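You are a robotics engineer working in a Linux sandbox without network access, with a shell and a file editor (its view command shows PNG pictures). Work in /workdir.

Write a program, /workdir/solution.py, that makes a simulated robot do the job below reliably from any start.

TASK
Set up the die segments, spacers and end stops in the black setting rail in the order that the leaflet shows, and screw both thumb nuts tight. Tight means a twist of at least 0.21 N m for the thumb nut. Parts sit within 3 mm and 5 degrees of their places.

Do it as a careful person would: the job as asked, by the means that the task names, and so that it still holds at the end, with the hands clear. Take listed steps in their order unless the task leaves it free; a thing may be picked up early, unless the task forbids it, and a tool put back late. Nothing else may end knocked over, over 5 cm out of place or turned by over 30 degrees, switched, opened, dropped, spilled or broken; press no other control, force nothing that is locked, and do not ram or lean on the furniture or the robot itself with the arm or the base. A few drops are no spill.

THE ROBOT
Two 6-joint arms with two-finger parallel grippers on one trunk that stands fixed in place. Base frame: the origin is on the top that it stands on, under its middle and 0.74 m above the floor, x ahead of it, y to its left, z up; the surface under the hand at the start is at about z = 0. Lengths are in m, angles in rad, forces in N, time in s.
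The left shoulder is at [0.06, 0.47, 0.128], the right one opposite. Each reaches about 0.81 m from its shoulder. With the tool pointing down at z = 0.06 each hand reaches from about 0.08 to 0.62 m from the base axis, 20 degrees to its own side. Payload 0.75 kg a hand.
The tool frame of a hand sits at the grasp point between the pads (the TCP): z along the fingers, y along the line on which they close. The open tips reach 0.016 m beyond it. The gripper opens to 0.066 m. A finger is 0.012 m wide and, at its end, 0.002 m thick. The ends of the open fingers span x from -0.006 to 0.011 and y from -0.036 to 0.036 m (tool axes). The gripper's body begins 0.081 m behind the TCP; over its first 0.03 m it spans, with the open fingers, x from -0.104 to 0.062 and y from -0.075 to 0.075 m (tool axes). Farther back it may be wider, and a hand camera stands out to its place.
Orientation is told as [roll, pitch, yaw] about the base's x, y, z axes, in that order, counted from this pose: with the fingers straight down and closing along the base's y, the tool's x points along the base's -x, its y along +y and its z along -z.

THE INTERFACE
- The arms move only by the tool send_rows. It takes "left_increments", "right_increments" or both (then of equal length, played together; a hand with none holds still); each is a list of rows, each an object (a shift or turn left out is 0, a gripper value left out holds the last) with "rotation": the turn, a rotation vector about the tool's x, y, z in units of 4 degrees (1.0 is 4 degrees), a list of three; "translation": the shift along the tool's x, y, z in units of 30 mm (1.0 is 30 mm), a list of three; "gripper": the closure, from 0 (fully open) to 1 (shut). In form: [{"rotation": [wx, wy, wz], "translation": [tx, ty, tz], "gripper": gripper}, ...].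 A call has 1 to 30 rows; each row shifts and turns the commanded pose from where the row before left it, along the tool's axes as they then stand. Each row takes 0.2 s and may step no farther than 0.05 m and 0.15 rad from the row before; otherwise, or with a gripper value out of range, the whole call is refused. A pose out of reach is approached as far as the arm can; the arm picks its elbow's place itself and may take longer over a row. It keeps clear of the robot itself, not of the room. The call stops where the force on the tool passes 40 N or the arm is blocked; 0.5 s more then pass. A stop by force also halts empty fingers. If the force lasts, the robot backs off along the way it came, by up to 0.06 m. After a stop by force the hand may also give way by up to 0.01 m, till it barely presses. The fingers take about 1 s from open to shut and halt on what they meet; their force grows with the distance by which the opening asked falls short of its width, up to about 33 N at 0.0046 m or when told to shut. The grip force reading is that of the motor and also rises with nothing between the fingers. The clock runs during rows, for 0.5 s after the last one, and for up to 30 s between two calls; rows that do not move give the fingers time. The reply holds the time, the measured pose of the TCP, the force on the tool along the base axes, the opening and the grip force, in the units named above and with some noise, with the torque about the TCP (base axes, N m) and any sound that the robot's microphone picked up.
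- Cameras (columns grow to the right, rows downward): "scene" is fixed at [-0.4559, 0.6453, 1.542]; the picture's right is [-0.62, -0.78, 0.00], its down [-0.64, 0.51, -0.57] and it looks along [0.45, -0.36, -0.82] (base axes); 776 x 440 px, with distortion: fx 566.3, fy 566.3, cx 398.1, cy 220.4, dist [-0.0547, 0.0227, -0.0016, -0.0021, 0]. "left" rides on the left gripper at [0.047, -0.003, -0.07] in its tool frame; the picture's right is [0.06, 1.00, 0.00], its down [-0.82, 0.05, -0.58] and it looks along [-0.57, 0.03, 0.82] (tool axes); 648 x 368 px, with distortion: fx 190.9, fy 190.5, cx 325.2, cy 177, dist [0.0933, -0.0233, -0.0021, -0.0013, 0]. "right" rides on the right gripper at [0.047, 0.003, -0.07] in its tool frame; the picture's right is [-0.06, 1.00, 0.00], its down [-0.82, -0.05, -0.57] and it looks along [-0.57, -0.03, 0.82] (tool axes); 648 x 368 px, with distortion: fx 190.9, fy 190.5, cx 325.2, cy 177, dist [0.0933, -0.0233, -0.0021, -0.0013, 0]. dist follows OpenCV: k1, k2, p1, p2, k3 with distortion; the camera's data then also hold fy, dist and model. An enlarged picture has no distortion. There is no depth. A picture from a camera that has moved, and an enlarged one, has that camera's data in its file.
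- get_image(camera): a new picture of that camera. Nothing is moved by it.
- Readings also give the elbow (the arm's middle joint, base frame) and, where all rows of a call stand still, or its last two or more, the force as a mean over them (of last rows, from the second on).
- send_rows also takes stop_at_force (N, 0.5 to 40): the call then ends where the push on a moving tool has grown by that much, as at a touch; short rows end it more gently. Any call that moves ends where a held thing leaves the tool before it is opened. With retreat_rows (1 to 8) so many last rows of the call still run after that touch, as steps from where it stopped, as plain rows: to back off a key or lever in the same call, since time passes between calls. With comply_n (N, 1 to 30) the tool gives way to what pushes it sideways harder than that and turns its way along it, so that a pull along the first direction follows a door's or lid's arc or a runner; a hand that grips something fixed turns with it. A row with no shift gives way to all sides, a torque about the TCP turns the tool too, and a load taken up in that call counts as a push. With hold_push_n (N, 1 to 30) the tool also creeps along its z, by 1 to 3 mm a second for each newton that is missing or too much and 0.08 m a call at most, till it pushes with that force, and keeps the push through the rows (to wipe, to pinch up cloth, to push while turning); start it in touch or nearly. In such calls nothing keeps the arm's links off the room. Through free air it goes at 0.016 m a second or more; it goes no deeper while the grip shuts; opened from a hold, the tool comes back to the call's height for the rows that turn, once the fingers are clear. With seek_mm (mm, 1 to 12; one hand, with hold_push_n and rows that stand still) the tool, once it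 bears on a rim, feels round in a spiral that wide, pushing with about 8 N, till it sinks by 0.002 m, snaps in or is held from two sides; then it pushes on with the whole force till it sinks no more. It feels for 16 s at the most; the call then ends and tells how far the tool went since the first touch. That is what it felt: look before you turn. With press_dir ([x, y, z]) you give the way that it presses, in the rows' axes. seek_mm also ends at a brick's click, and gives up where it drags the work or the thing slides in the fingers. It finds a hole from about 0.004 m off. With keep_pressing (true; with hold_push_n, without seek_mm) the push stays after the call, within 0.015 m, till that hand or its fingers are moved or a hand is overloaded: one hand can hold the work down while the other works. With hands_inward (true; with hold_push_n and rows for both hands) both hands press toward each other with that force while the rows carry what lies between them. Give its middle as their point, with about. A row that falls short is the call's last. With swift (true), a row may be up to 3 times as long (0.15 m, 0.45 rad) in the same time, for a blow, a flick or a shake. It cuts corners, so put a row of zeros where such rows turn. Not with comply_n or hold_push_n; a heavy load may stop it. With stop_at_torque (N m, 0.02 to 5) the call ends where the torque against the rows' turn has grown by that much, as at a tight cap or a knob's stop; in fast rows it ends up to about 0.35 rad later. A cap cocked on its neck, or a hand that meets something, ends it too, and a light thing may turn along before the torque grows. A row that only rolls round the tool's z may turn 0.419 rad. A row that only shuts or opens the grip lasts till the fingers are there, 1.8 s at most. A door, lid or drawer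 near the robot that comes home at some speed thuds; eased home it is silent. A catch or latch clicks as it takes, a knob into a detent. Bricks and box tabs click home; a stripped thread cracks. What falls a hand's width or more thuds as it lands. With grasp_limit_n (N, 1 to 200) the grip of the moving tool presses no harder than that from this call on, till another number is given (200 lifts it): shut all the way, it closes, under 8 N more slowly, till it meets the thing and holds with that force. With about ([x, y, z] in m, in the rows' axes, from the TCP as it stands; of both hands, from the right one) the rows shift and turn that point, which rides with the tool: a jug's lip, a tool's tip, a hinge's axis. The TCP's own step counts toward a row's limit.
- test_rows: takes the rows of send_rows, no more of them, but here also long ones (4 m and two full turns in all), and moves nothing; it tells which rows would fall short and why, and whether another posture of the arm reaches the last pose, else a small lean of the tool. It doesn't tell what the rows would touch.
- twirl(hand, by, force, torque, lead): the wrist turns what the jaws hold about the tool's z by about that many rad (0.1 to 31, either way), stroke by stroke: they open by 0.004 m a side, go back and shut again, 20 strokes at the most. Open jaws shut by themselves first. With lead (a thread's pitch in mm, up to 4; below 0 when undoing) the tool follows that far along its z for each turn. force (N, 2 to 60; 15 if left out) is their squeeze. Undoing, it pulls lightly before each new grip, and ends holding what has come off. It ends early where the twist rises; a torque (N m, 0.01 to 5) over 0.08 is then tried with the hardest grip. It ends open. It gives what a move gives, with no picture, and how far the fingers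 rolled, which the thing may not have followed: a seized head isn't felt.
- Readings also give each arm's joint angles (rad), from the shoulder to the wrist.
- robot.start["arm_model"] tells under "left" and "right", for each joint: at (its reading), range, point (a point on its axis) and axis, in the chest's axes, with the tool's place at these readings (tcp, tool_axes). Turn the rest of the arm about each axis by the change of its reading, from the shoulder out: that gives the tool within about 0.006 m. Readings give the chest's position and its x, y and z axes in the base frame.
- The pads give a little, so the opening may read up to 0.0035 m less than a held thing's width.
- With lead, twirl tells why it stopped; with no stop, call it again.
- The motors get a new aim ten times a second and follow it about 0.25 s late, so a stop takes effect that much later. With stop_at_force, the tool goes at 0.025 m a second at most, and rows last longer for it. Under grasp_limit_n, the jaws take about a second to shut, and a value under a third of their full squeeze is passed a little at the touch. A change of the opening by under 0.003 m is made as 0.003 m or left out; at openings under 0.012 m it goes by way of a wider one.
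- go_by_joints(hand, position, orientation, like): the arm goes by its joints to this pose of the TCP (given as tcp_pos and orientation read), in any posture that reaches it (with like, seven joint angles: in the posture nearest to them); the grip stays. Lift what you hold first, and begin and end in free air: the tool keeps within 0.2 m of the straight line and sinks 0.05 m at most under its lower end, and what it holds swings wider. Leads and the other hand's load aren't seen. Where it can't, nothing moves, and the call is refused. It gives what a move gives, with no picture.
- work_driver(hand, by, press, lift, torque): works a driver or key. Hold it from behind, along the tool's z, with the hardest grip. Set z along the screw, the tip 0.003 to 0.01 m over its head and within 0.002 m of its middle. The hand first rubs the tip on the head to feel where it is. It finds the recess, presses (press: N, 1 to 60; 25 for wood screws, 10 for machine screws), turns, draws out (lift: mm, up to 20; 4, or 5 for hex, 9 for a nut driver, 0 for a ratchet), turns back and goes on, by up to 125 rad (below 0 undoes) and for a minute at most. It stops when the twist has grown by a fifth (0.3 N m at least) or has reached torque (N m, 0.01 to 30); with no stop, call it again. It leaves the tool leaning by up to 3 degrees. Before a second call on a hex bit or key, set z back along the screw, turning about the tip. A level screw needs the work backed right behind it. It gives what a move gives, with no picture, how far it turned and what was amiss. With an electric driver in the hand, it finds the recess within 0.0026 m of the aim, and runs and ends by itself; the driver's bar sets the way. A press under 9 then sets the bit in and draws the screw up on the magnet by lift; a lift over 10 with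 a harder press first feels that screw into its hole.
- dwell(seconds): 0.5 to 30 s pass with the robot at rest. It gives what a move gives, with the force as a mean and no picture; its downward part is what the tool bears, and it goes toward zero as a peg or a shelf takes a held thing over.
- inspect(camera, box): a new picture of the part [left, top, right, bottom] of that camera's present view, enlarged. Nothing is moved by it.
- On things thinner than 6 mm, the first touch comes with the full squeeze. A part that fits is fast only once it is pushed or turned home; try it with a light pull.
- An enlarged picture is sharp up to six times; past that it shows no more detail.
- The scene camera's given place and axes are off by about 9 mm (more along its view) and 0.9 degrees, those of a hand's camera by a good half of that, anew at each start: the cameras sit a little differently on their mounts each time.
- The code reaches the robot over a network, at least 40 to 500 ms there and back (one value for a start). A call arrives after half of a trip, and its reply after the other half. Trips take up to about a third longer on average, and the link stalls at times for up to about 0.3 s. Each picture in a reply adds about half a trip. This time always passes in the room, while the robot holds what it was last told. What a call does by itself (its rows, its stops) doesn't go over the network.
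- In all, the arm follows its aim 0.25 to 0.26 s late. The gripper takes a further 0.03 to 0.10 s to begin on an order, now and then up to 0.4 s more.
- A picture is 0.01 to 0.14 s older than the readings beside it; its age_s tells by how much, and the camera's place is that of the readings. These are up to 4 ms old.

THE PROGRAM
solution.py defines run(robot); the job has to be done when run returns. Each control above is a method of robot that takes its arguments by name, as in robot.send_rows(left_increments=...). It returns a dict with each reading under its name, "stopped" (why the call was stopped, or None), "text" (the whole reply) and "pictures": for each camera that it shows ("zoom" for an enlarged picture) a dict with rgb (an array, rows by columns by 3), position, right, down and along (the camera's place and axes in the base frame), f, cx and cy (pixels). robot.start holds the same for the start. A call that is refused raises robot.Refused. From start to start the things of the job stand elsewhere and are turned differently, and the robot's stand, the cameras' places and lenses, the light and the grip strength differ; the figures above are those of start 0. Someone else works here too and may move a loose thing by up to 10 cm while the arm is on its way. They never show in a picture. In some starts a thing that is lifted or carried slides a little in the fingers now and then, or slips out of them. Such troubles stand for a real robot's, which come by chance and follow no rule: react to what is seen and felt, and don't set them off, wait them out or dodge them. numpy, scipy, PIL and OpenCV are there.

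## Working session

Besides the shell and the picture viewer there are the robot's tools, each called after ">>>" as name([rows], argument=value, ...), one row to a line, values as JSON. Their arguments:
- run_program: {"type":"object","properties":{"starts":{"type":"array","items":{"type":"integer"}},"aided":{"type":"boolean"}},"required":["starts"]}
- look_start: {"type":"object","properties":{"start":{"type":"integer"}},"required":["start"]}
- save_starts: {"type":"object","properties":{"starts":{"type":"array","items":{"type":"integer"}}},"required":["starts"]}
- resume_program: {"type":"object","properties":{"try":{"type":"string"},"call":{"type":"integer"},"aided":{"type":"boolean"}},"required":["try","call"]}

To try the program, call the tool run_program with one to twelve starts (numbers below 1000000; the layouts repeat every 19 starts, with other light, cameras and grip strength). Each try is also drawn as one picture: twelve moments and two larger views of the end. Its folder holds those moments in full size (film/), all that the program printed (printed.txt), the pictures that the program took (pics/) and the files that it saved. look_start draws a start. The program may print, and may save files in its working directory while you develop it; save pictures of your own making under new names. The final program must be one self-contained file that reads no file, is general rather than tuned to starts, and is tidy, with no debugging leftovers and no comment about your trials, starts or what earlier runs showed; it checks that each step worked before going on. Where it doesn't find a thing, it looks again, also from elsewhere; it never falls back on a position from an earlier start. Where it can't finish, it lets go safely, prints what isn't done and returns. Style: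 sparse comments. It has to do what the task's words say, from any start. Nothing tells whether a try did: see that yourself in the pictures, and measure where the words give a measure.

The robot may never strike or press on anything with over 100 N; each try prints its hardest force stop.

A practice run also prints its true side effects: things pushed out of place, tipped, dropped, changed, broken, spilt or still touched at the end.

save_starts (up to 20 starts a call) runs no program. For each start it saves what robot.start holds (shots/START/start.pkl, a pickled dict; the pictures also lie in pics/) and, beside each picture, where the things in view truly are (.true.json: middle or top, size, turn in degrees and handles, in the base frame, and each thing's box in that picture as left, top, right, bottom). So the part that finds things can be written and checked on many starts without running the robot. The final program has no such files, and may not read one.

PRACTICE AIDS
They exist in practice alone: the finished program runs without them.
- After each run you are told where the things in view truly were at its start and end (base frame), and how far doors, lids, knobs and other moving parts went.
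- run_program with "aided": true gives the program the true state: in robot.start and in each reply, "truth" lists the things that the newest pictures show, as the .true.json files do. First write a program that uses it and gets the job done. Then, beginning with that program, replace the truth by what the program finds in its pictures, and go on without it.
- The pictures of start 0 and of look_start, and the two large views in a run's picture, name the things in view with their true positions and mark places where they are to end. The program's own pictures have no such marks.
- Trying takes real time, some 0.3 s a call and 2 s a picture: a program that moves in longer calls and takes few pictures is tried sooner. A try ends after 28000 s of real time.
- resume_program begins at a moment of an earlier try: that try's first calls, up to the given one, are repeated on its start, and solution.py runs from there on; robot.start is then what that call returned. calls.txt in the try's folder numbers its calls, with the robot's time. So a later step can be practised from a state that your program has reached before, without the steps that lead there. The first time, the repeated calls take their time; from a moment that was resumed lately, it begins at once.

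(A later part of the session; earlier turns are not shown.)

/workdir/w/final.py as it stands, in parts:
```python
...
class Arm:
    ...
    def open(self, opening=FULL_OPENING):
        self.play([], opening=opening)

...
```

>>> run_program(starts=[597,598,599,600,601,602,607])

```text
start 597: the program ran to its end; ended at 944 s after 657 calls; force stops 0; side effects: none; picture: runs/085_start597/film.png
truly, at the start (base frame, m): end stop middle [0.318, 0.412, 0.047], turned -90.0 degrees; long yellow die segment middle [0.26, -0.085, 0.031], turned -109.0 degrees; short yellow die segment middle [0.317, 0.349, 0.044], turned -90.0 degrees; middle yellow die segment middle [0.314, 0.495, 0.031], turned 139.0 degrees; spacer block middle [0.356, 0.295, 0.028], turned 3.0 degrees; middle blue die segment middle [0.241, -0.284, 0.031], turned -6.0 degrees; long blue die segment middle [0.252, 0.286, 0.031], turned 12.0 degrees; short blue die segment middle [0.402, 0.371, 0.044], turned -90.0 degrees; spacer block middle [0.235, -0.215, 0.022], turned 151.0 degrees; short green die segment middle [0.317, -0.408, 0.044], turned -90.0 degrees; middle green die segment middle [0.171, -0.158, 0.031], turned -122.0 degrees; long green die segment middle [0.471, -0.038, 0.031], turned -147.0 degrees; end stop middle [0.318, -0.472, 0.047], turned -90.0 degrees; thumb nut middle [0.119, 0.111, 0.009], turned -54.0 degrees; thumb nut middle [0.2, -0.359, 0.009], turned 28.0 degrees; longest yellow die segment middle [0.402, 0.302, 0.044], turned -90.0 degrees
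truly, at the end (base frame, m): end stop middle [0.36, 0.129, 0.047], turned -89.0 degrees; long yellow die segment middle [0.36, 0.091, 0.044], turned 90.0 degrees; short yellow die segment middle [0.36, 0.064, 0.044], turned -90.0 degrees; middle yellow die segment middle [0.36, 0.044, 0.044], turned 90.0 degrees; spacer block middle [0.36, 0.021, 0.035], turned 90.0 degrees; middle blue die segment middle [0.36, -0.001, 0.044], turned -90.0 degrees; long blue die segment middle [0.36, -0.034, 0.044], turned 90.0 degrees; short blue die segment middle [0.36, -0.062, 0.044], turned 90.0 degrees; spacer block middle [0.36, -0.08, 0.035], turned -90.0 degrees; short green die segment middle [0.36, -0.098, 0.044], turned -90.0 degrees; middle green die segment middle [0.36, -0.118, 0.044], turned -90.0 degrees; long green die segment middle [0.36, -0.151, 0.044], turned -90.0 degrees; end stop middle [0.36, -0.189, 0.047], turned 90.0 degrees; thumb nut middle [0.36, 0.13, 0.083], turned -104.0 degrees; thumb nut middle [0.36, -0.19, 0.083], turned -28.0 degrees; longest green die segment middle [0.403, -0.46, 0.044], turned -90.0 degrees
The thumb nut holds a twist of 0.43 N m.
The thumb nut holds a twist of 0.42 N m.
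All parts are in their places and both thumb nuts are tight.

start 598: the program ran to its end; ended at 1042 s after 726 calls; force stops 0; side effects: none; picture: runs/085_start598/film.png
truly, at the start (base frame, m): end stop middle [0.317, 0.412, 0.047], turned -90.0 degrees; long yellow die segment middle [0.233, 0.391, 0.031], turned -91.0 degrees; short yellow die segment middle [0.317, 0.349, 0.044], turned -90.0 degrees; middle yellow die segment middle [0.489, 0.172, 0.031], turned -8.0 degrees; spacer block middle [0.4, 0.121, 0.022], turned -95.0 degrees; middle blue die segment middle [0.251, -0.317, 0.031], turned -147.0 degrees; long blue die segment middle [0.455, 0.502, 0.031], turned 80.0 degrees; short blue die segment middle [0.402, 0.371, 0.044], turned -90.0 degrees; spacer block middle [0.446, -0.365, 0.022], turned -155.0 degrees; short green die segment middle [0.318, -0.408, 0.044], turned -90.0 degrees; middle green die segment middle [0.446, -0.262, 0.031], turned -12.0 degrees; long green die segment middle [0.427, -0.185, 0.031], turned -162.0 degrees; end stop middle [0.318, -0.472, 0.047], turned -90.0 degrees; thumb nut middle [0.187, -0.061, 0.009], turned 177.0 degrees; thumb nut middle [0.119, -0.29, 0.009], turned 102.0 degrees; longest yellow die segment middle [0.402, 0.302, 0.044], turned -90.0 degrees
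truly, at the end (base frame, m): end stop middle [0.36, 0.13, 0.047], turned -90.0 degrees; long yellow die segment middle [0.36, 0.092, 0.044], turned -90.0 degrees; short yellow die segment middle [0.36, 0.064, 0.044], turned -90.0 degrees; middle yellow die segment middle [0.36, 0.044, 0.044], turned 90.0 degrees; spacer block middle [0.36, 0.022, 0.035], turned 90.0 degrees; middle blue die segment middle [0.36, -0.001, 0.044], turned -90.0 degrees; long blue die segment middle [0.36, -0.033, 0.044], turned 90.0 degrees; short blue die segment middle [0.36, -0.061, 0.044], turned -90.0 degrees; spacer block middle [0.36, -0.078, 0.035], turned -90.0 degrees; short green die segment middle [0.36, -0.096, 0.044], turned -90.0 degrees; middle green die segment middle [0.36, -0.117, 0.044], turned -90.0 degrees; long green die segment middle [0.36, -0.15, 0.044], turned 90.0 degrees; end stop middle [0.36, -0.19, 0.047], turned 90.0 degrees; thumb nut middle [0.36, 0.13, 0.083], turned 52.0 degrees; thumb nut middle [0.36, -0.19, 0.083], turned 70.0 degrees; longest green die segment middle [0.403, -0.46, 0.044], turned -90.0 degrees
The thumb nut holds a twist of 0.40 N m.
Looking again: the left arm: stopped in row 6 (left hand): the held thing left the tool; the commanded pose is now the measured one
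The thumb nut holds a twist of 0.39 N m.
All parts are in their places and both thumb nuts are tight.

start 599: the program ran to its end; ended at 1015 s after 635 calls; force stops 0; side effects: none; picture: runs/085_start599/film.png
truly, at the start (base frame, m): end stop middle [0.268, 0.462, 0.047], turned -90.0 degrees; long yellow die segment middle [0.265, 0.168, 0.031], turned 180.0 degrees; short yellow die segment middle [0.267, 0.399, 0.044], turned -90.0 degrees; middle yellow die segment middle [0.156, 0.256, 0.031], turned -14.0 degrees; spacer block middle [0.302, 0.52, 0.022], turned 48.0 degrees; middle blue die segment middle [0.116, -0.139, 0.031], turned 31.0 degrees; long blue die segment middle [0.377, -0.015, 0.031], turned 10.0 degrees; short blue die segment middle [0.353, 0.421, 0.044], turned -90.0 degrees; spacer block middle [0.137, -0.214, 0.022], turned 49.0 degrees; short green die segment middle [0.267, -0.358, 0.044], turned -90.0 degrees; middle green die segment middle [0.168, -0.152, 0.031], turned 27.0 degrees; long green die segment middle [0.413, -0.078, 0.013], turned -95.0 degrees; end stop middle [0.268, -0.422, 0.047], turned -90.0 degrees; thumb nut middle [0.171, 0.098, 0.009], turned -23.0 degrees; thumb nut middle [0.377, 0.173, 0.009], turned 16.0 degrees; longest blue die segment middle [0.353, -0.287, 0.044], turned -90.0 degrees
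truly, at the end (base frame, m): end stop middle [0.31, 0.179, 0.047], turned -90.0 degrees; long yellow die segment middle [0.31, 0.141, 0.044], turned -90.0 degrees; short yellow die segment middle [0.31, 0.114, 0.044], turned -90.0 degrees; middle yellow die segment middle [0.31, 0.094, 0.044], turned -90.0 degrees; spacer block middle [0.31, 0.071, 0.035], turned 91.0 degrees; middle blue die segment middle [0.31, 0.048, 0.044], turned 90.0 degrees; long blue die segment middle [0.31, 0.016, 0.044], turned 90.0 degrees; short blue die segment middle [0.31, -0.012, 0.044], turned 90.0 degrees; spacer block middle [0.31, -0.029, 0.035], turned 90.0 degrees; short green die segment middle [0.31, -0.047, 0.044], turned 90.0 degrees; middle green die segment middle [0.31, -0.067, 0.044], turned 90.0 degrees; long green die segment middle [0.31, -0.1, 0.044], turned 90.0 degrees; end stop middle [0.31, -0.141, 0.047], turned -90.0 degrees; thumb nut middle [0.31, -0.14, 0.083], turned -161.0 degrees; thumb nut middle [0.31, 0.18, 0.083], turned 51.0 degrees; longest green die segment middle [0.353, -0.41, 0.044], turned -90.0 degrees
The thumb nut holds a twist of 0.41 N m.
The thumb nut holds a twist of 0.38 N m.
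All parts are in their places and both thumb nuts are tight.

start 600: the program ran to its end; ended at 1010 s after 648 calls; force stops 0; side effects: none; picture: runs/085_start600/film.png
truly, at the start (base frame, m): end stop middle [0.317, 0.412, 0.047], turned -90.0 degrees; long yellow die segment middle [0.419, 0.061, 0.031], turned 71.0 degrees; short yellow die segment middle [0.317, 0.349, 0.044], turned -90.0 degrees; middle yellow die segment middle [0.501, 0.43, 0.031], turned 150.0 degrees; spacer block middle [0.288, 0.173, 0.022], turned 101.0 degrees; middle blue die segment middle [0.476, -0.314, 0.031], turned -78.0 degrees; long blue die segment middle [0.452, -0.042, 0.031], turned 2.0 degrees; short blue die segment middle [0.402, 0.371, 0.044], turned -90.0 degrees; spacer block middle [0.454, -0.448, 0.022], turned 38.0 degrees; short green die segment middle [0.318, -0.408, 0.044], turned -90.0 degrees; middle green die segment middle [0.267, -0.507, 0.031], turned 1.0 degrees; long green die segment middle [0.241, -0.226, 0.031], turned 101.0 degrees; end stop middle [0.318, -0.472, 0.047], turned -90.0 degrees; thumb nut middle [0.215, -0.11, 0.009], turned 134.0 degrees; thumb nut middle [0.283, -0.06, 0.009], turned 118.0 degrees; longest yellow die segment middle [0.402, 0.302, 0.044], turned -90.0 degrees
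truly, at the end (base frame, m): end stop middle [0.36, 0.13, 0.047], turned -90.0 degrees; long yellow die segment middle [0.36, 0.092, 0.044], turned 90.0 degrees; short yellow die segment middle [0.36, 0.065, 0.044], turned -90.0 degrees; middle yellow die segment middle [0.36, 0.045, 0.044], turned 90.0 degrees; spacer block middle [0.36, 0.022, 0.035], turned -89.0 degrees; middle blue die segment middle [0.36, 0.0, 0.044], turned 91.0 degrees; long blue die segment middle [0.36, -0.034, 0.044], turned 91.0 degrees; short blue die segment middle [0.36, -0.062, 0.044], turned 91.0 degrees; spacer block middle [0.36, -0.08, 0.035], turned 90.0 degrees; short green die segment middle [0.36, -0.098, 0.044], turned -90.0 degrees; middle green die segment middle [0.36, -0.119, 0.044], turned 90.0 degrees; long green die segment middle [0.36, -0.151, 0.044], turned 90.0 degrees; end stop middle [0.36, -0.19, 0.047], turned 90.0 degrees; thumb nut middle [0.36, -0.19, 0.083], turned 139.0 degrees; thumb nut middle [0.36, 0.13, 0.083], turned 136.0 degrees; longest green die segment middle [0.403, -0.46, 0.044], turned -90.0 degrees
The thumb nut holds a twist of 0.41 N m.
The thumb nut holds a twist of 0.43 N m.
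All parts are in their places and both thumb nuts are tight.

start 601: the program ran to its end; ended at 1293 s after 768 calls; force stops 0; side effects: none; picture: runs/085_start601/film.png
truly, at the start (base frame, m): end stop middle [0.318, 0.412, 0.047], turned -90.0 degrees; long yellow die segment middle [0.379, 0.508, 0.031], turned 148.0 degrees; short yellow die segment middle [0.317, 0.349, 0.044], turned -90.0 degrees; middle yellow die segment middle [0.272, -0.025, 0.031], turned -137.0 degrees; spacer block middle [0.237, 0.36, 0.022], turned -120.0 degrees; middle blue die segment middle [0.429, -0.063, 0.031], turned 93.0 degrees; long blue die segment middle [0.263, 0.089, 0.012], turned 90.0 degrees; short blue die segment middle [0.403, 0.371, 0.044], turned -90.0 degrees; spacer block middle [0.263, -0.172, 0.01], turned 73.0 degrees; short green die segment middle [0.317, -0.408, 0.044], turned -90.0 degrees; middle green die segment middle [0.267, -0.226, 0.031], turned 45.0 degrees; long green die segment middle [0.183, -0.014, 0.031], turned 127.0 degrees; end stop middle [0.318, -0.472, 0.047], turned -90.0 degrees; thumb nut middle [0.192, -0.139, 0.009], turned -111.0 degrees; thumb nut middle [0.261, -0.127, 0.009], turned -24.0 degrees; longest blue die segment middle [0.403, -0.337, 0.044], turned -90.0 degrees
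truly, at the end (base frame, m): end stop middle [0.36, 0.13, 0.047], turned -91.0 degrees; long yellow die segment middle [0.36, 0.091, 0.044], turned 90.0 degrees; short yellow die segment middle [0.36, 0.062, 0.044], turned -90.0 degrees; middle yellow die segment middle [0.36, 0.042, 0.044], turned 90.0 degrees; spacer block middle [0.36, 0.02, 0.035], turned 90.0 degrees; middle blue die segment middle [0.36, -0.003, 0.044], turned 90.0 degrees; long blue die segment middle [0.36, -0.035, 0.044], turned 90.0 degrees; short blue die segment middle [0.36, -0.063, 0.044], turned -90.0 degrees; spacer block middle [0.36, -0.08, 0.035], turned -90.0 degrees; short green die segment middle [0.36, -0.099, 0.044], turned -90.0 degrees; middle green die segment middle [0.36, -0.119, 0.044], turned -90.0 degrees; long green die segment middle [0.36, -0.151, 0.044], turned -90.0 degrees; end stop middle [0.36, -0.191, 0.047], turned 90.0 degrees; thumb nut middle [0.36, -0.19, 0.083], turned -131.0 degrees; thumb nut middle [0.36, 0.13, 0.083], turned -47.0 degrees; longest green die segment middle [0.403, -0.46, 0.044], turned -90.0 degrees
The thumb nut holds a twist of 0.41 N m.
The thumb nut holds a twist of 0.39 N m.
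All parts are in their places and both thumb nuts are tight.

start 602: the program ran to its end; ended at 1014 s after 625 calls; force stops 0; side effects: none; picture: runs/085_start602/film.png
truly, at the start (base frame, m): end stop middle [0.317, 0.512, 0.047], turned -90.0 degrees; long yellow die segment middle [0.224, 0.136, 0.031], turned 59.0 degrees; short yellow die segment middle [0.317, 0.449, 0.044], turned -90.0 degrees; middle yellow die segment middle [0.317, 0.153, 0.031], turned -3.0 degrees; spacer block middle [0.224, 0.337, 0.022], turned -91.0 degrees; middle blue die segment middle [0.496, -0.171, 0.031], turned -46.0 degrees; long blue die segment middle [0.263, 0.27, 0.031], turned 119.0 degrees; short blue die segment middle [0.402, 0.471, 0.044], turned -90.0 degrees; spacer block middle [0.278, -0.083, 0.022], turned 119.0 degrees; short green die segment middle [0.318, -0.308, 0.044], turned -90.0 degrees; middle green die segment middle [0.267, -0.264, 0.031], turned 28.0 degrees; long green die segment middle [0.21, -0.303, 0.031], turned 167.0 degrees; end stop middle [0.318, -0.372, 0.047], turned -90.0 degrees; thumb nut middle [0.461, 0.142, 0.009], turned -12.0 degrees; thumb nut middle [0.432, -0.046, 0.009], turned -63.0 degrees; longest blue die segment middle [0.403, -0.237, 0.044], turned -90.0 degrees
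truly, at the end (base frame, m): end stop middle [0.36, 0.229, 0.047], turned 90.0 degrees; long yellow die segment middle [0.36, 0.191, 0.044], turned 90.0 degrees; short yellow die segment middle [0.36, 0.164, 0.044], turned 90.0 degrees; middle yellow die segment middle [0.36, 0.144, 0.044], turned -90.0 degrees; spacer block middle [0.36, 0.121, 0.035], turned 90.0 degrees; middle blue die segment middle [0.36, 0.099, 0.044], turned 90.0 degrees; long blue die segment middle [0.36, 0.066, 0.044], turned 90.0 degrees; short blue die segment middle [0.36, 0.039, 0.044], turned -90.0 degrees; spacer block middle [0.36, 0.021, 0.035], turned 90.0 degrees; short green die segment middle [0.36, 0.002, 0.044], turned 90.0 degrees; middle green die segment middle [0.36, -0.018, 0.044], turned -90.0 degrees; long green die segment middle [0.36, -0.051, 0.044], turned 90.0 degrees; end stop middle [0.36, -0.09, 0.047], turned -90.0 degrees; thumb nut middle [0.36, 0.23, 0.083], turned -2.0 degrees; thumb nut middle [0.36, -0.09, 0.083], turned -141.0 degrees; longest yellow die segment middle [0.402, 0.402, 0.044], turned -90.0 degrees
The thumb nut holds a twist of 0.41 N m.
The thumb nut holds a twist of 0.39 N m.
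All parts are in their places and both thumb nuts are tight.

start 607: the program ran to its end; ended at 993 s after 689 calls; force stops 0; side effects: none; picture: runs/085_start607/film.png
truly, at the start (base frame, m): end stop middle [0.317, 0.412, 0.047], turned -90.0 degrees; long yellow die segment middle [0.305, -0.048, 0.031], turned -138.0 degrees; short yellow die segment middle [0.317, 0.349, 0.044], turned -90.0 degrees; middle yellow die segment middle [0.268, 0.458, 0.031], turned -134.0 degrees; spacer block middle [0.451, 0.308, 0.022], turned -70.0 degrees; middle blue die segment middle [0.244, -0.079, 0.031], turned -178.0 degrees; long blue die segment middle [0.223, 0.271, 0.031], turned 104.0 degrees; short blue die segment middle [0.402, 0.371, 0.044], turned -90.0 degrees; spacer block middle [0.222, -0.2, 0.022], turned 94.0 degrees; short green die segment middle [0.318, -0.408, 0.044], turned -90.0 degrees; middle green die segment middle [0.43, -0.063, 0.031], turned -55.0 degrees; long green die segment middle [0.179, -0.037, 0.031], turned 80.0 degrees; end stop middle [0.318, -0.472, 0.047], turned -90.0 degrees; thumb nut middle [0.246, -0.021, 0.009], turned -77.0 degrees; thumb nut middle [0.083, -0.24, 0.009], turned 103.0 degrees; longest yellow die segment middle [0.402, 0.302, 0.044], turned -90.0 degrees
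truly, at the end (base frame, m): end stop middle [0.36, 0.129, 0.047], turned -90.0 degrees; long yellow die segment middle [0.36, 0.091, 0.044], turned -90.0 degrees; short yellow die segment middle [0.36, 0.064, 0.044], turned -90.0 degrees; middle yellow die segment middle [0.36, 0.044, 0.044], turned 90.0 degrees; spacer block middle [0.36, 0.021, 0.035], turned 90.0 degrees; middle blue die segment middle [0.36, -0.001, 0.044], turned 90.0 degrees; long blue die segment middle [0.36, -0.034, 0.044], turned -90.0 degrees; short blue die segment middle [0.36, -0.061, 0.044], turned 90.0 degrees; spacer block middle [0.36, -0.079, 0.035], turned -90.0 degrees; short green die segment middle [0.36, -0.097, 0.044], turned -90.0 degrees; middle green die segment middle [0.36, -0.117, 0.044], turned -90.0 degrees; long green die segment middle [0.36, -0.151, 0.044], turned -90.0 degrees; end stop middle [0.36, -0.19, 0.047], turned -90.0 degrees; thumb nut middle [0.36, 0.13, 0.083], turned -36.0 degrees; thumb nut middle [0.36, -0.19, 0.083], turned 85.0 degrees; longest green die segment middle [0.403, -0.46, 0.044], turned -90.0 degrees
The thumb nut holds a twist of 0.42 N m.
The thumb nut holds a twist of 0.39 N m.
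All parts are in their places and both thumb nuts are tight.
```

```bash
cd /workdir; python3 - <<'E'
from PIL import Image
import glob,os
fs=sorted(glob.glob('/workdir/runs/084_start596/pics/*_zoom.png'),key=lambda f:int(os.path.basename(f).split('_')[0]))[-4:]
ims=[Image.open(f).convert('RGB') for f in fs]
ims=[i.resize((640,int(640*i.height/i.width))) for i in ims]
h=max(i.height for i in ims)
o=Image.new('RGB',(1280,2*h))
for k,i in enumerate(ims): o.paste(i,(640*(k%2),h*(k//2)))
o.save('/workdir/w/audit596.png')
E
```

```text
(no output)
```

View /workdir/w/audit596.png

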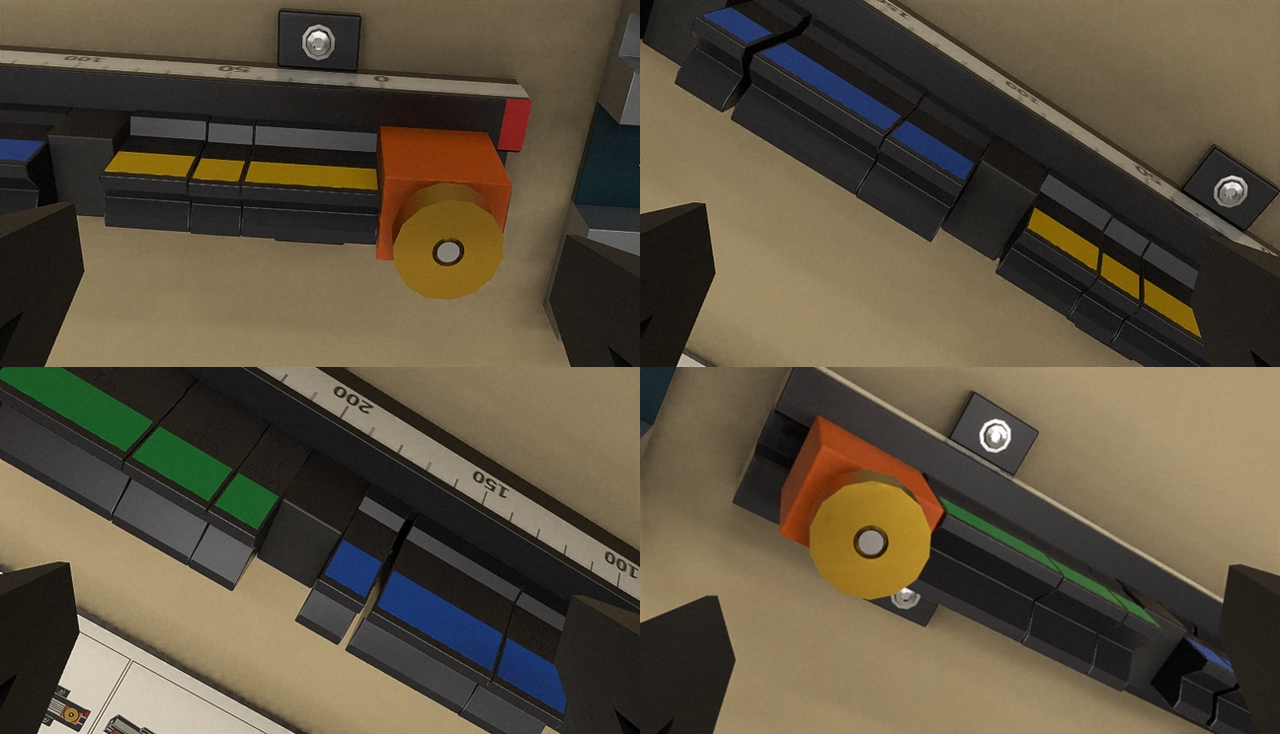

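>>> run_program(starts=[608,610,611,612,613,614])

```text
start 608: the program ran to its end; ended at 1397 s after 844 calls; force stops 0; side effects: none; picture: runs/086_start608/film.png
truly, at the start (base frame, m): end stop middle [0.318, 0.412, 0.047], turned -90.0 degrees; long yellow die segment middle [0.273, -0.101, 0.031], turned 38.0 degrees; short yellow die segment middle [0.317, 0.349, 0.044], turned -90.0 degrees; middle yellow die segment middle [0.265, 0.246, 0.031], turned 120.0 degrees; spacer block middle [0.264, 0.383, 0.022], turned -1.0 degrees; middle blue die segment middle [0.352, -0.242, 0.027], turned 26.0 degrees; long blue die segment middle [0.285, 0.074, 0.031], turned -58.0 degrees; short blue die segment middle [0.403, 0.371, 0.044], turned -90.0 degrees; spacer block middle [0.462, -0.305, 0.022], turned 9.0 degrees; short green die segment middle [0.317, -0.408, 0.044], turned -90.0 degrees; middle green die segment middle [0.205, -0.038, 0.031], turned 46.0 degrees; long green die segment middle [0.446, -0.114, 0.013], turned -112.0 degrees; end stop middle [0.318, -0.472, 0.047], turned -90.0 degrees; thumb nut middle [0.133, 0.124, 0.009], turned -127.0 degrees; thumb nut middle [0.514, -0.209, 0.009], turned -59.0 degrees; longest blue die segment middle [0.403, -0.337, 0.044], turned -90.0 degrees
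truly, at the end (base frame, m): end stop middle [0.36, 0.13, 0.047], turned -90.0 degrees; long yellow die segment middle [0.36, 0.092, 0.044], turned -90.0 degrees; short yellow die segment middle [0.36, 0.064, 0.044], turned 90.0 degrees; middle yellow die segment middle [0.36, 0.044, 0.044], turned -90.0 degrees; spacer block middle [0.36, 0.021, 0.035], turned -90.0 degrees; middle blue die segment middle [0.36, -0.002, 0.044], turned -91.0 degrees; long blue die segment middle [0.36, -0.034, 0.044], turned -91.0 degrees; short blue die segment middle [0.36, -0.063, 0.044], turned -90.0 degrees; spacer block middle [0.36, -0.08, 0.035], turned 90.0 degrees; short green die segment middle [0.36, -0.099, 0.044], turned -90.0 degrees; middle green die segment middle [0.36, -0.119, 0.044], turned 90.0 degrees; long green die segment middle [0.36, -0.151, 0.044], turned 90.0 degrees; end stop middle [0.36, -0.19, 0.047], turned -90.0 degrees; thumb nut middle [0.36, 0.13, 0.083], turned -112.0 degrees; thumb nut middle [0.36, -0.19, 0.083], turned -163.0 degrees; longest green die segment middle [0.403, -0.46, 0.044], turned -90.0 degrees
Looking again: the thumb nut is not where it was
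The thumb nut holds a twist of 0.39 N m.
Looking again: the left arm: stopped in row 5 (left hand): the held thing left the tool; the commanded pose is now the measured one
Looking again: the right arm: stopped in row 5 (right hand): the held thing left the tool; the commanded pose is now the measured one
Looking again: the right arm: stopped in row 6 (right hand): the held thing left the tool; the commanded pose is now the measured one
The thumb nut holds a twist of 0.46 N m.
All parts are in their places and both thumb nuts are tight.

start 610: the program ran to its end; ended at 1288 s after 701 calls; force stops 0; side effects: none; picture: runs/086_start610/film.png
truly, at the start (base frame, m): end stop middle [0.317, 0.412, 0.047], turned -90.0 degrees; long yellow die segment middle [0.26, -0.081, 0.031], turned 30.0 degrees; short yellow die segment middle [0.317, 0.349, 0.044], turned -90.0 degrees; middle yellow die segment middle [0.438, 0.485, 0.031], turned -32.0 degrees; spacer block middle [0.21, 0.362, 0.022], turned 103.0 degrees; middle blue die segment middle [0.272, -0.03, 0.031], turned 28.0 degrees; long blue die segment middle [0.233, 0.414, 0.031], turned -36.0 degrees; short blue die segment middle [0.402, 0.371, 0.044], turned -90.0 degrees; spacer block middle [0.455, -0.336, 0.022], turned 92.0 degrees; short green die segment middle [0.318, -0.408, 0.044], turned -90.0 degrees; middle green die segment middle [0.325, -0.55, 0.031], turned 13.0 degrees; long green die segment middle [0.239, -0.53, 0.031], turned 141.0 degrees; end stop middle [0.318, -0.472, 0.047], turned -90.0 degrees; thumb nut middle [0.441, 0.029, 0.009], turned 63.0 degrees; thumb nut middle [0.109, -0.009, 0.009], turned -179.0 degrees; longest yellow die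 segment middle [0.402, 0.302, 0.044], turned -90.0 degrees
truly, at the end (base frame, m): end stop middle [0.36, 0.129, 0.047], turned -90.0 degrees; long yellow die segment middle [0.36, 0.091, 0.044], turned 90.0 degrees; short yellow die segment middle [0.36, 0.064, 0.044], turned -90.0 degrees; middle yellow die segment middle [0.36, 0.044, 0.044], turned -90.0 degrees; spacer block middle [0.36, 0.021, 0.035], turned -90.0 degrees; middle blue die segment middle [0.36, -0.001, 0.044], turned -90.0 degrees; long blue die segment middle [0.36, -0.034, 0.044], turned -90.0 degrees; short blue die segment middle [0.36, -0.063, 0.044], turned -89.0 degrees; spacer block middle [0.36, -0.08, 0.035], turned -90.0 degrees; short green die segment middle [0.36, -0.099, 0.044], turned -90.0 degrees; middle green die segment middle [0.36, -0.119, 0.044], turned 90.0 degrees; long green die segment middle [0.36, -0.152, 0.044], turned -90.0 degrees; end stop middle [0.36, -0.19, 0.047], turned -90.0 degrees; thumb nut middle [0.36, 0.13, 0.083], turned 170.0 degrees; thumb nut middle [0.36, -0.19, 0.083], turned 140.0 degrees; longest green die segment middle [0.403, -0.46, 0.044], turned -90.0 degrees
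The thumb nut holds a twist of 0.39 N m.
The thumb nut holds a twist of 0.45 N m.
All parts are in their places and both thumb nuts are tight.

start 611: the program ran to its end; ended at 1314 s after 694 calls; force stops 0; side effects: none; picture: runs/086_start611/film.png
truly, at the start (base frame, m): end stop middle [0.317, 0.412, 0.047], turned -90.0 degrees; long yellow die segment middle [0.463, -0.059, 0.031], turned -14.0 degrees; short yellow die segment middle [0.317, 0.349, 0.044], turned -90.0 degrees; middle yellow die segment middle [0.274, 0.457, 0.031], turned 38.0 degrees; spacer block middle [0.26, 0.337, 0.022], turned 152.0 degrees; middle blue die segment middle [0.217, -0.204, 0.031], turned 37.0 degrees; long blue die segment middle [0.472, 0.048, 0.031], turned 94.0 degrees; short blue die segment middle [0.402, 0.371, 0.044], turned -90.0 degrees; spacer block middle [0.19, -0.337, 0.022], turned 78.0 degrees; short green die segment middle [0.318, -0.408, 0.044], turned -90.0 degrees; middle green die segment middle [0.237, -0.347, 0.031], turned 73.0 degrees; long green die segment middle [0.188, -0.281, 0.031], turned 131.0 degrees; end stop middle [0.318, -0.472, 0.047], turned -90.0 degrees; thumb nut middle [0.5, 0.27, 0.009], turned -153.0 degrees; thumb nut middle [0.223, 0.143, 0.009], turned -1.0 degrees; longest yellow die segment middle [0.402, 0.302, 0.044], turned -90.0 degrees
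truly, at the end (base frame, m): end stop middle [0.36, 0.129, 0.047], turned -90.0 degrees; long yellow die segment middle [0.36, 0.091, 0.044], turned 90.0 degrees; short yellow die segment middle [0.36, 0.063, 0.044], turned -90.0 degrees; middle yellow die segment middle [0.36, 0.043, 0.044], turned -90.0 degrees; spacer block middle [0.36, 0.021, 0.035], turned 90.0 degrees; middle blue die segment middle [0.36, -0.002, 0.044], turned -89.0 degrees; long blue die segment middle [0.36, -0.035, 0.044], turned 91.0 degrees; short blue die segment middle [0.36, -0.062, 0.044], turned 90.0 degrees; spacer block middle [0.36, -0.08, 0.035], turned 90.0 degrees; short green die segment middle [0.36, -0.098, 0.044], turned 90.0 degrees; middle green die segment middle [0.36, -0.119, 0.044], turned -90.0 degrees; long green die segment middle [0.36, -0.151, 0.044], turned -90.0 degrees; end stop middle [0.361, -0.19, 0.047], turned 90.0 degrees; thumb nut middle [0.36, 0.13, 0.083], turned 97.0 degrees; thumb nut middle [0.36, -0.19, 0.083], turned -17.0 degrees; longest green die segment middle [0.403, -0.46, 0.044], turned -90.0 degrees
The thumb nut holds a twist of 0.39 N m.
The thumb nut holds a twist of 0.39 N m.
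All parts are in their places and both thumb nuts are tight.

start 612: the program ran to its end; ended at 1062 s after 716 calls; force stops 0; side effects: none; picture: runs/086_start612/film.png
truly, at the start (base frame, m): end stop middle [0.318, 0.412, 0.047], turned -90.0 degrees; long yellow die segment middle [0.41, 0.519, 0.031], turned 28.0 degrees; short yellow die segment middle [0.317, 0.349, 0.044], turned -90.0 degrees; middle yellow die segment middle [0.238, 0.409, 0.031], turned 94.0 degrees; spacer block middle [0.207, 0.173, 0.022], turned 128.0 degrees; middle blue die segment middle [0.413, 0.021, 0.031], turned -82.0 degrees; long blue die segment middle [0.467, 0.488, 0.031], turned 79.0 degrees; short blue die segment middle [0.402, 0.371, 0.044], turned -90.0 degrees; spacer block middle [0.359, -0.349, 0.026], turned 90.0 degrees; short green die segment middle [0.317, -0.408, 0.044], turned -90.0 degrees; middle green die segment middle [0.435, -0.168, 0.031], turned -166.0 degrees; long green die segment middle [0.237, -0.217, 0.031], turned 21.0 degrees; end stop middle [0.318, -0.472, 0.047], turned -90.0 degrees; thumb nut middle [0.29, -0.051, 0.009], turned 55.0 degrees; thumb nut middle [0.509, -0.4, 0.009], turned 13.0 degrees; longest yellow die segment middle [0.402, 0.302, 0.044], turned -90.0 degrees
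truly, at the end (base frame, m): end stop middle [0.36, 0.13, 0.047], turned -90.0 degrees; long yellow die segment middle [0.36, 0.092, 0.044], turned -90.0 degrees; short yellow die segment middle [0.36, 0.064, 0.044], turned -90.0 degrees; middle yellow die segment middle [0.36, 0.044, 0.044], turned -90.0 degrees; spacer block middle [0.36, 0.021, 0.035], turned -90.0 degrees; middle blue die segment middle [0.36, -0.001, 0.044], turned -90.0 degrees; long blue die segment middle [0.36, -0.034, 0.044], turned -90.0 degrees; short blue die segment middle [0.36, -0.062, 0.044], turned -90.0 degrees; spacer block middle [0.36, -0.079, 0.035], turned 90.0 degrees; short green die segment middle [0.36, -0.097, 0.044], turned -90.0 degrees; middle green die segment middle [0.36, -0.117, 0.044], turned -90.0 degrees; long green die segment middle [0.36, -0.151, 0.044], turned -90.0 degrees; end stop middle [0.36, -0.19, 0.047], turned 90.0 degrees; thumb nut middle [0.36, 0.13, 0.083], turned 140.0 degrees; thumb nut middle [0.36, -0.19, 0.083], turned 75.0 degrees; longest green die segment middle [0.403, -0.46, 0.044], turned -90.0 degrees
The thumb nut holds a twist of 0.40 N m.
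Looking again: the thumb nut is not where it was
The thumb nut holds a twist of 0.45 N m.
All parts are in their places and both thumb nuts are tight.

start 613: the program ran to its end; ended at 1242 s after 726 calls; force stops 0; side effects: none; picture: runs/086_start613/film.png
truly, at the start (base frame, m): end stop middle [0.317, 0.412, 0.047], turned -90.0 degrees; long yellow die segment middle [0.177, -0.002, 0.031], turned 145.0 degrees; short yellow die segment middle [0.317, 0.349, 0.044], turned -90.0 degrees; middle yellow die segment middle [0.228, 0.348, 0.031], turned 12.0 degrees; spacer block middle [0.27, 0.315, 0.022], turned 167.0 degrees; middle blue die segment middle [0.438, -0.062, 0.031], turned -95.0 degrees; long blue die segment middle [0.176, 0.113, 0.031], turned -133.0 degrees; short blue die segment middle [0.402, 0.371, 0.044], turned -90.0 degrees; spacer block middle [0.245, -0.372, 0.022], turned -30.0 degrees; short green die segment middle [0.318, -0.408, 0.044], turned -90.0 degrees; middle green die segment middle [0.266, -0.277, 0.031], turned 130.0 degrees; long green die segment middle [0.453, 0.009, 0.031], turned 29.0 degrees; end stop middle [0.318, -0.472, 0.047], turned -90.0 degrees; thumb nut middle [0.3, -0.08, 0.009], turned 75.0 degrees; thumb nut middle [0.276, -0.149, 0.009], turned 146.0 degrees; longest blue die segment middle [0.403, -0.337, 0.044], turned -90.0 degrees
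truly, at the end (base frame, m): end stop middle [0.36, 0.13, 0.047], turned -90.0 degrees; long yellow die segment middle [0.36, 0.092, 0.044], turned 90.0 degrees; short yellow die segment middle [0.36, 0.064, 0.044], turned -90.0 degrees; middle yellow die segment middle [0.36, 0.044, 0.044], turned 90.0 degrees; spacer block middle [0.36, 0.022, 0.035], turned 90.0 degrees; middle blue die segment middle [0.36, -0.001, 0.044], turned -90.0 degrees; long blue die segment middle [0.36, -0.033, 0.044], turned -90.0 degrees; short blue die segment middle [0.36, -0.062, 0.044], turned -90.0 degrees; spacer block middle [0.36, -0.079, 0.035], turned 90.0 degrees; short green die segment middle [0.36, -0.097, 0.044], turned -90.0 degrees; middle green die segment middle [0.36, -0.117, 0.044], turned -90.0 degrees; long green die segment middle [0.36, -0.151, 0.044], turned 90.0 degrees; end stop middle [0.36, -0.189, 0.047], turned -90.0 degrees; thumb nut middle [0.36, 0.13, 0.083], turned 126.0 degrees; thumb nut middle [0.36, -0.19, 0.083], turned 127.0 degrees; longest green die segment middle [0.403, -0.46, 0.044], turned -90.0 degrees
The thumb nut holds a twist of 0.40 N m.
Looking again: the left arm: stopped in row 8 (left hand): the held thing left the tool; the commanded pose is now the measured one
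The thumb nut holds a twist of 0.44 N m.
All parts are in their places and both thumb nuts are tight.

start 614: the program ran to its end; ended at 1026 s after 702 calls; force stops 0; side effects: none; picture: runs/086_start614/film.png
truly, at the start (base frame, m): end stop middle [0.317, 0.512, 0.047], turned -90.0 degrees; long yellow die segment middle [0.266, 0.001, 0.031], turned -26.0 degrees; short yellow die segment middle [0.317, 0.449, 0.044], turned -90.0 degrees; middle yellow die segment middle [0.279, 0.105, 0.031], turned 35.0 degrees; spacer block middle [0.321, 0.215, 0.022], turned -89.0 degrees; middle blue die segment middle [0.437, -0.09, 0.031], turned 134.0 degrees; long blue die segment middle [0.473, 0.314, 0.031], turned -56.0 degrees; short blue die segment middle [0.402, 0.471, 0.044], turned -90.0 degrees; spacer block middle [0.474, 0.015, 0.022], turned -33.0 degrees; short green die segment middle [0.318, -0.308, 0.044], turned -90.0 degrees; middle green die segment middle [0.198, -0.103, 0.031], turned 22.0 degrees; long green die segment middle [0.257, -0.332, 0.031], turned 149.0 degrees; end stop middle [0.318, -0.372, 0.047], turned -90.0 degrees; thumb nut middle [0.196, 0.115, 0.009], turned -92.0 degrees; thumb nut middle [0.434, 0.116, 0.009], turned -101.0 degrees; longest blue die segment middle [0.403, -0.237, 0.044], turned -90.0 degrees
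truly, at the end (base frame, m): end stop middle [0.36, 0.229, 0.047], turned 90.0 degrees; long yellow die segment middle [0.36, 0.191, 0.044], turned -90.0 degrees; short yellow die segment middle [0.36, 0.164, 0.044], turned -90.0 degrees; middle yellow die segment middle [0.36, 0.143, 0.044], turned -90.0 degrees; spacer block middle [0.36, 0.019, 0.035], turned -90.0 degrees; middle blue die segment middle [0.36, 0.098, 0.044], turned 90.0 degrees; long blue die segment middle [0.36, 0.065, 0.044], turned -90.0 degrees; short blue die segment middle [0.36, 0.037, 0.044], turned 90.0 degrees; spacer block middle [0.36, 0.12, 0.035], turned -90.0 degrees; short green die segment middle [0.36, 0.001, 0.044], turned 90.0 degrees; middle green die segment middle [0.36, -0.019, 0.044], turned -90.0 degrees; long green die segment middle [0.36, -0.051, 0.044], turned 90.0 degrees; end stop middle [0.36, -0.09, 0.047], turned -90.0 degrees; thumb nut middle [0.36, -0.09, 0.083], turned -80.0 degrees; thumb nut middle [0.36, 0.23, 0.083], turned 150.0 degrees; longest yellow die segment middle [0.402, 0.402, 0.044], turned -90.0 degrees
The thumb nut holds a twist of 0.44 N m.
The thumb nut holds a twist of 0.38 N m.
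All parts are in their places and both thumb nuts are tight.
```

```bash
cd /workdir; cmp solution.py w/final_084.py && echo same; grep -nE "#D|DEV|log\(|truth|pickle|imwrite|imread" solution.py; grep -nE "^(import|from) " solution.py; grep -n "#" solution.py | grep -v "# ----"
```

```text
same
8:import itertools
9:from collections import Counter
10:from contextlib import suppress
11:from functools import cached_property, lru_cache, partial
13:import cv2
14:import numpy as np
15:from numpy.lib.stride_tricks import sliding_window_view
16:from scipy import ndimage, sparse
17:from scipy.optimize import least_squares
18:from scipy.spatial import ConvexHull
19:from scipy.spatial.transform import Rotation
29:# A picture that shows too little can leave the numerics with nothing to work on.
231:DIE_SIZES = {"yellow": (8, 4), "blue": (10, 6), "green": (12, 8)}  # half widths of the body and of the V
543:    # The long edges fit wherever the model lies along the rail, so several places along it are tried.
550:# How much a pixel's paint speaks for a surface of some paint; None stands for any other pixel.
1163:# Hand poses of the left arm, in the robot's axes: x from the rail, y, z, and roll, pitch, yaw in degrees.
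1889:            # The slot tells better than the camera where the foot is.
```

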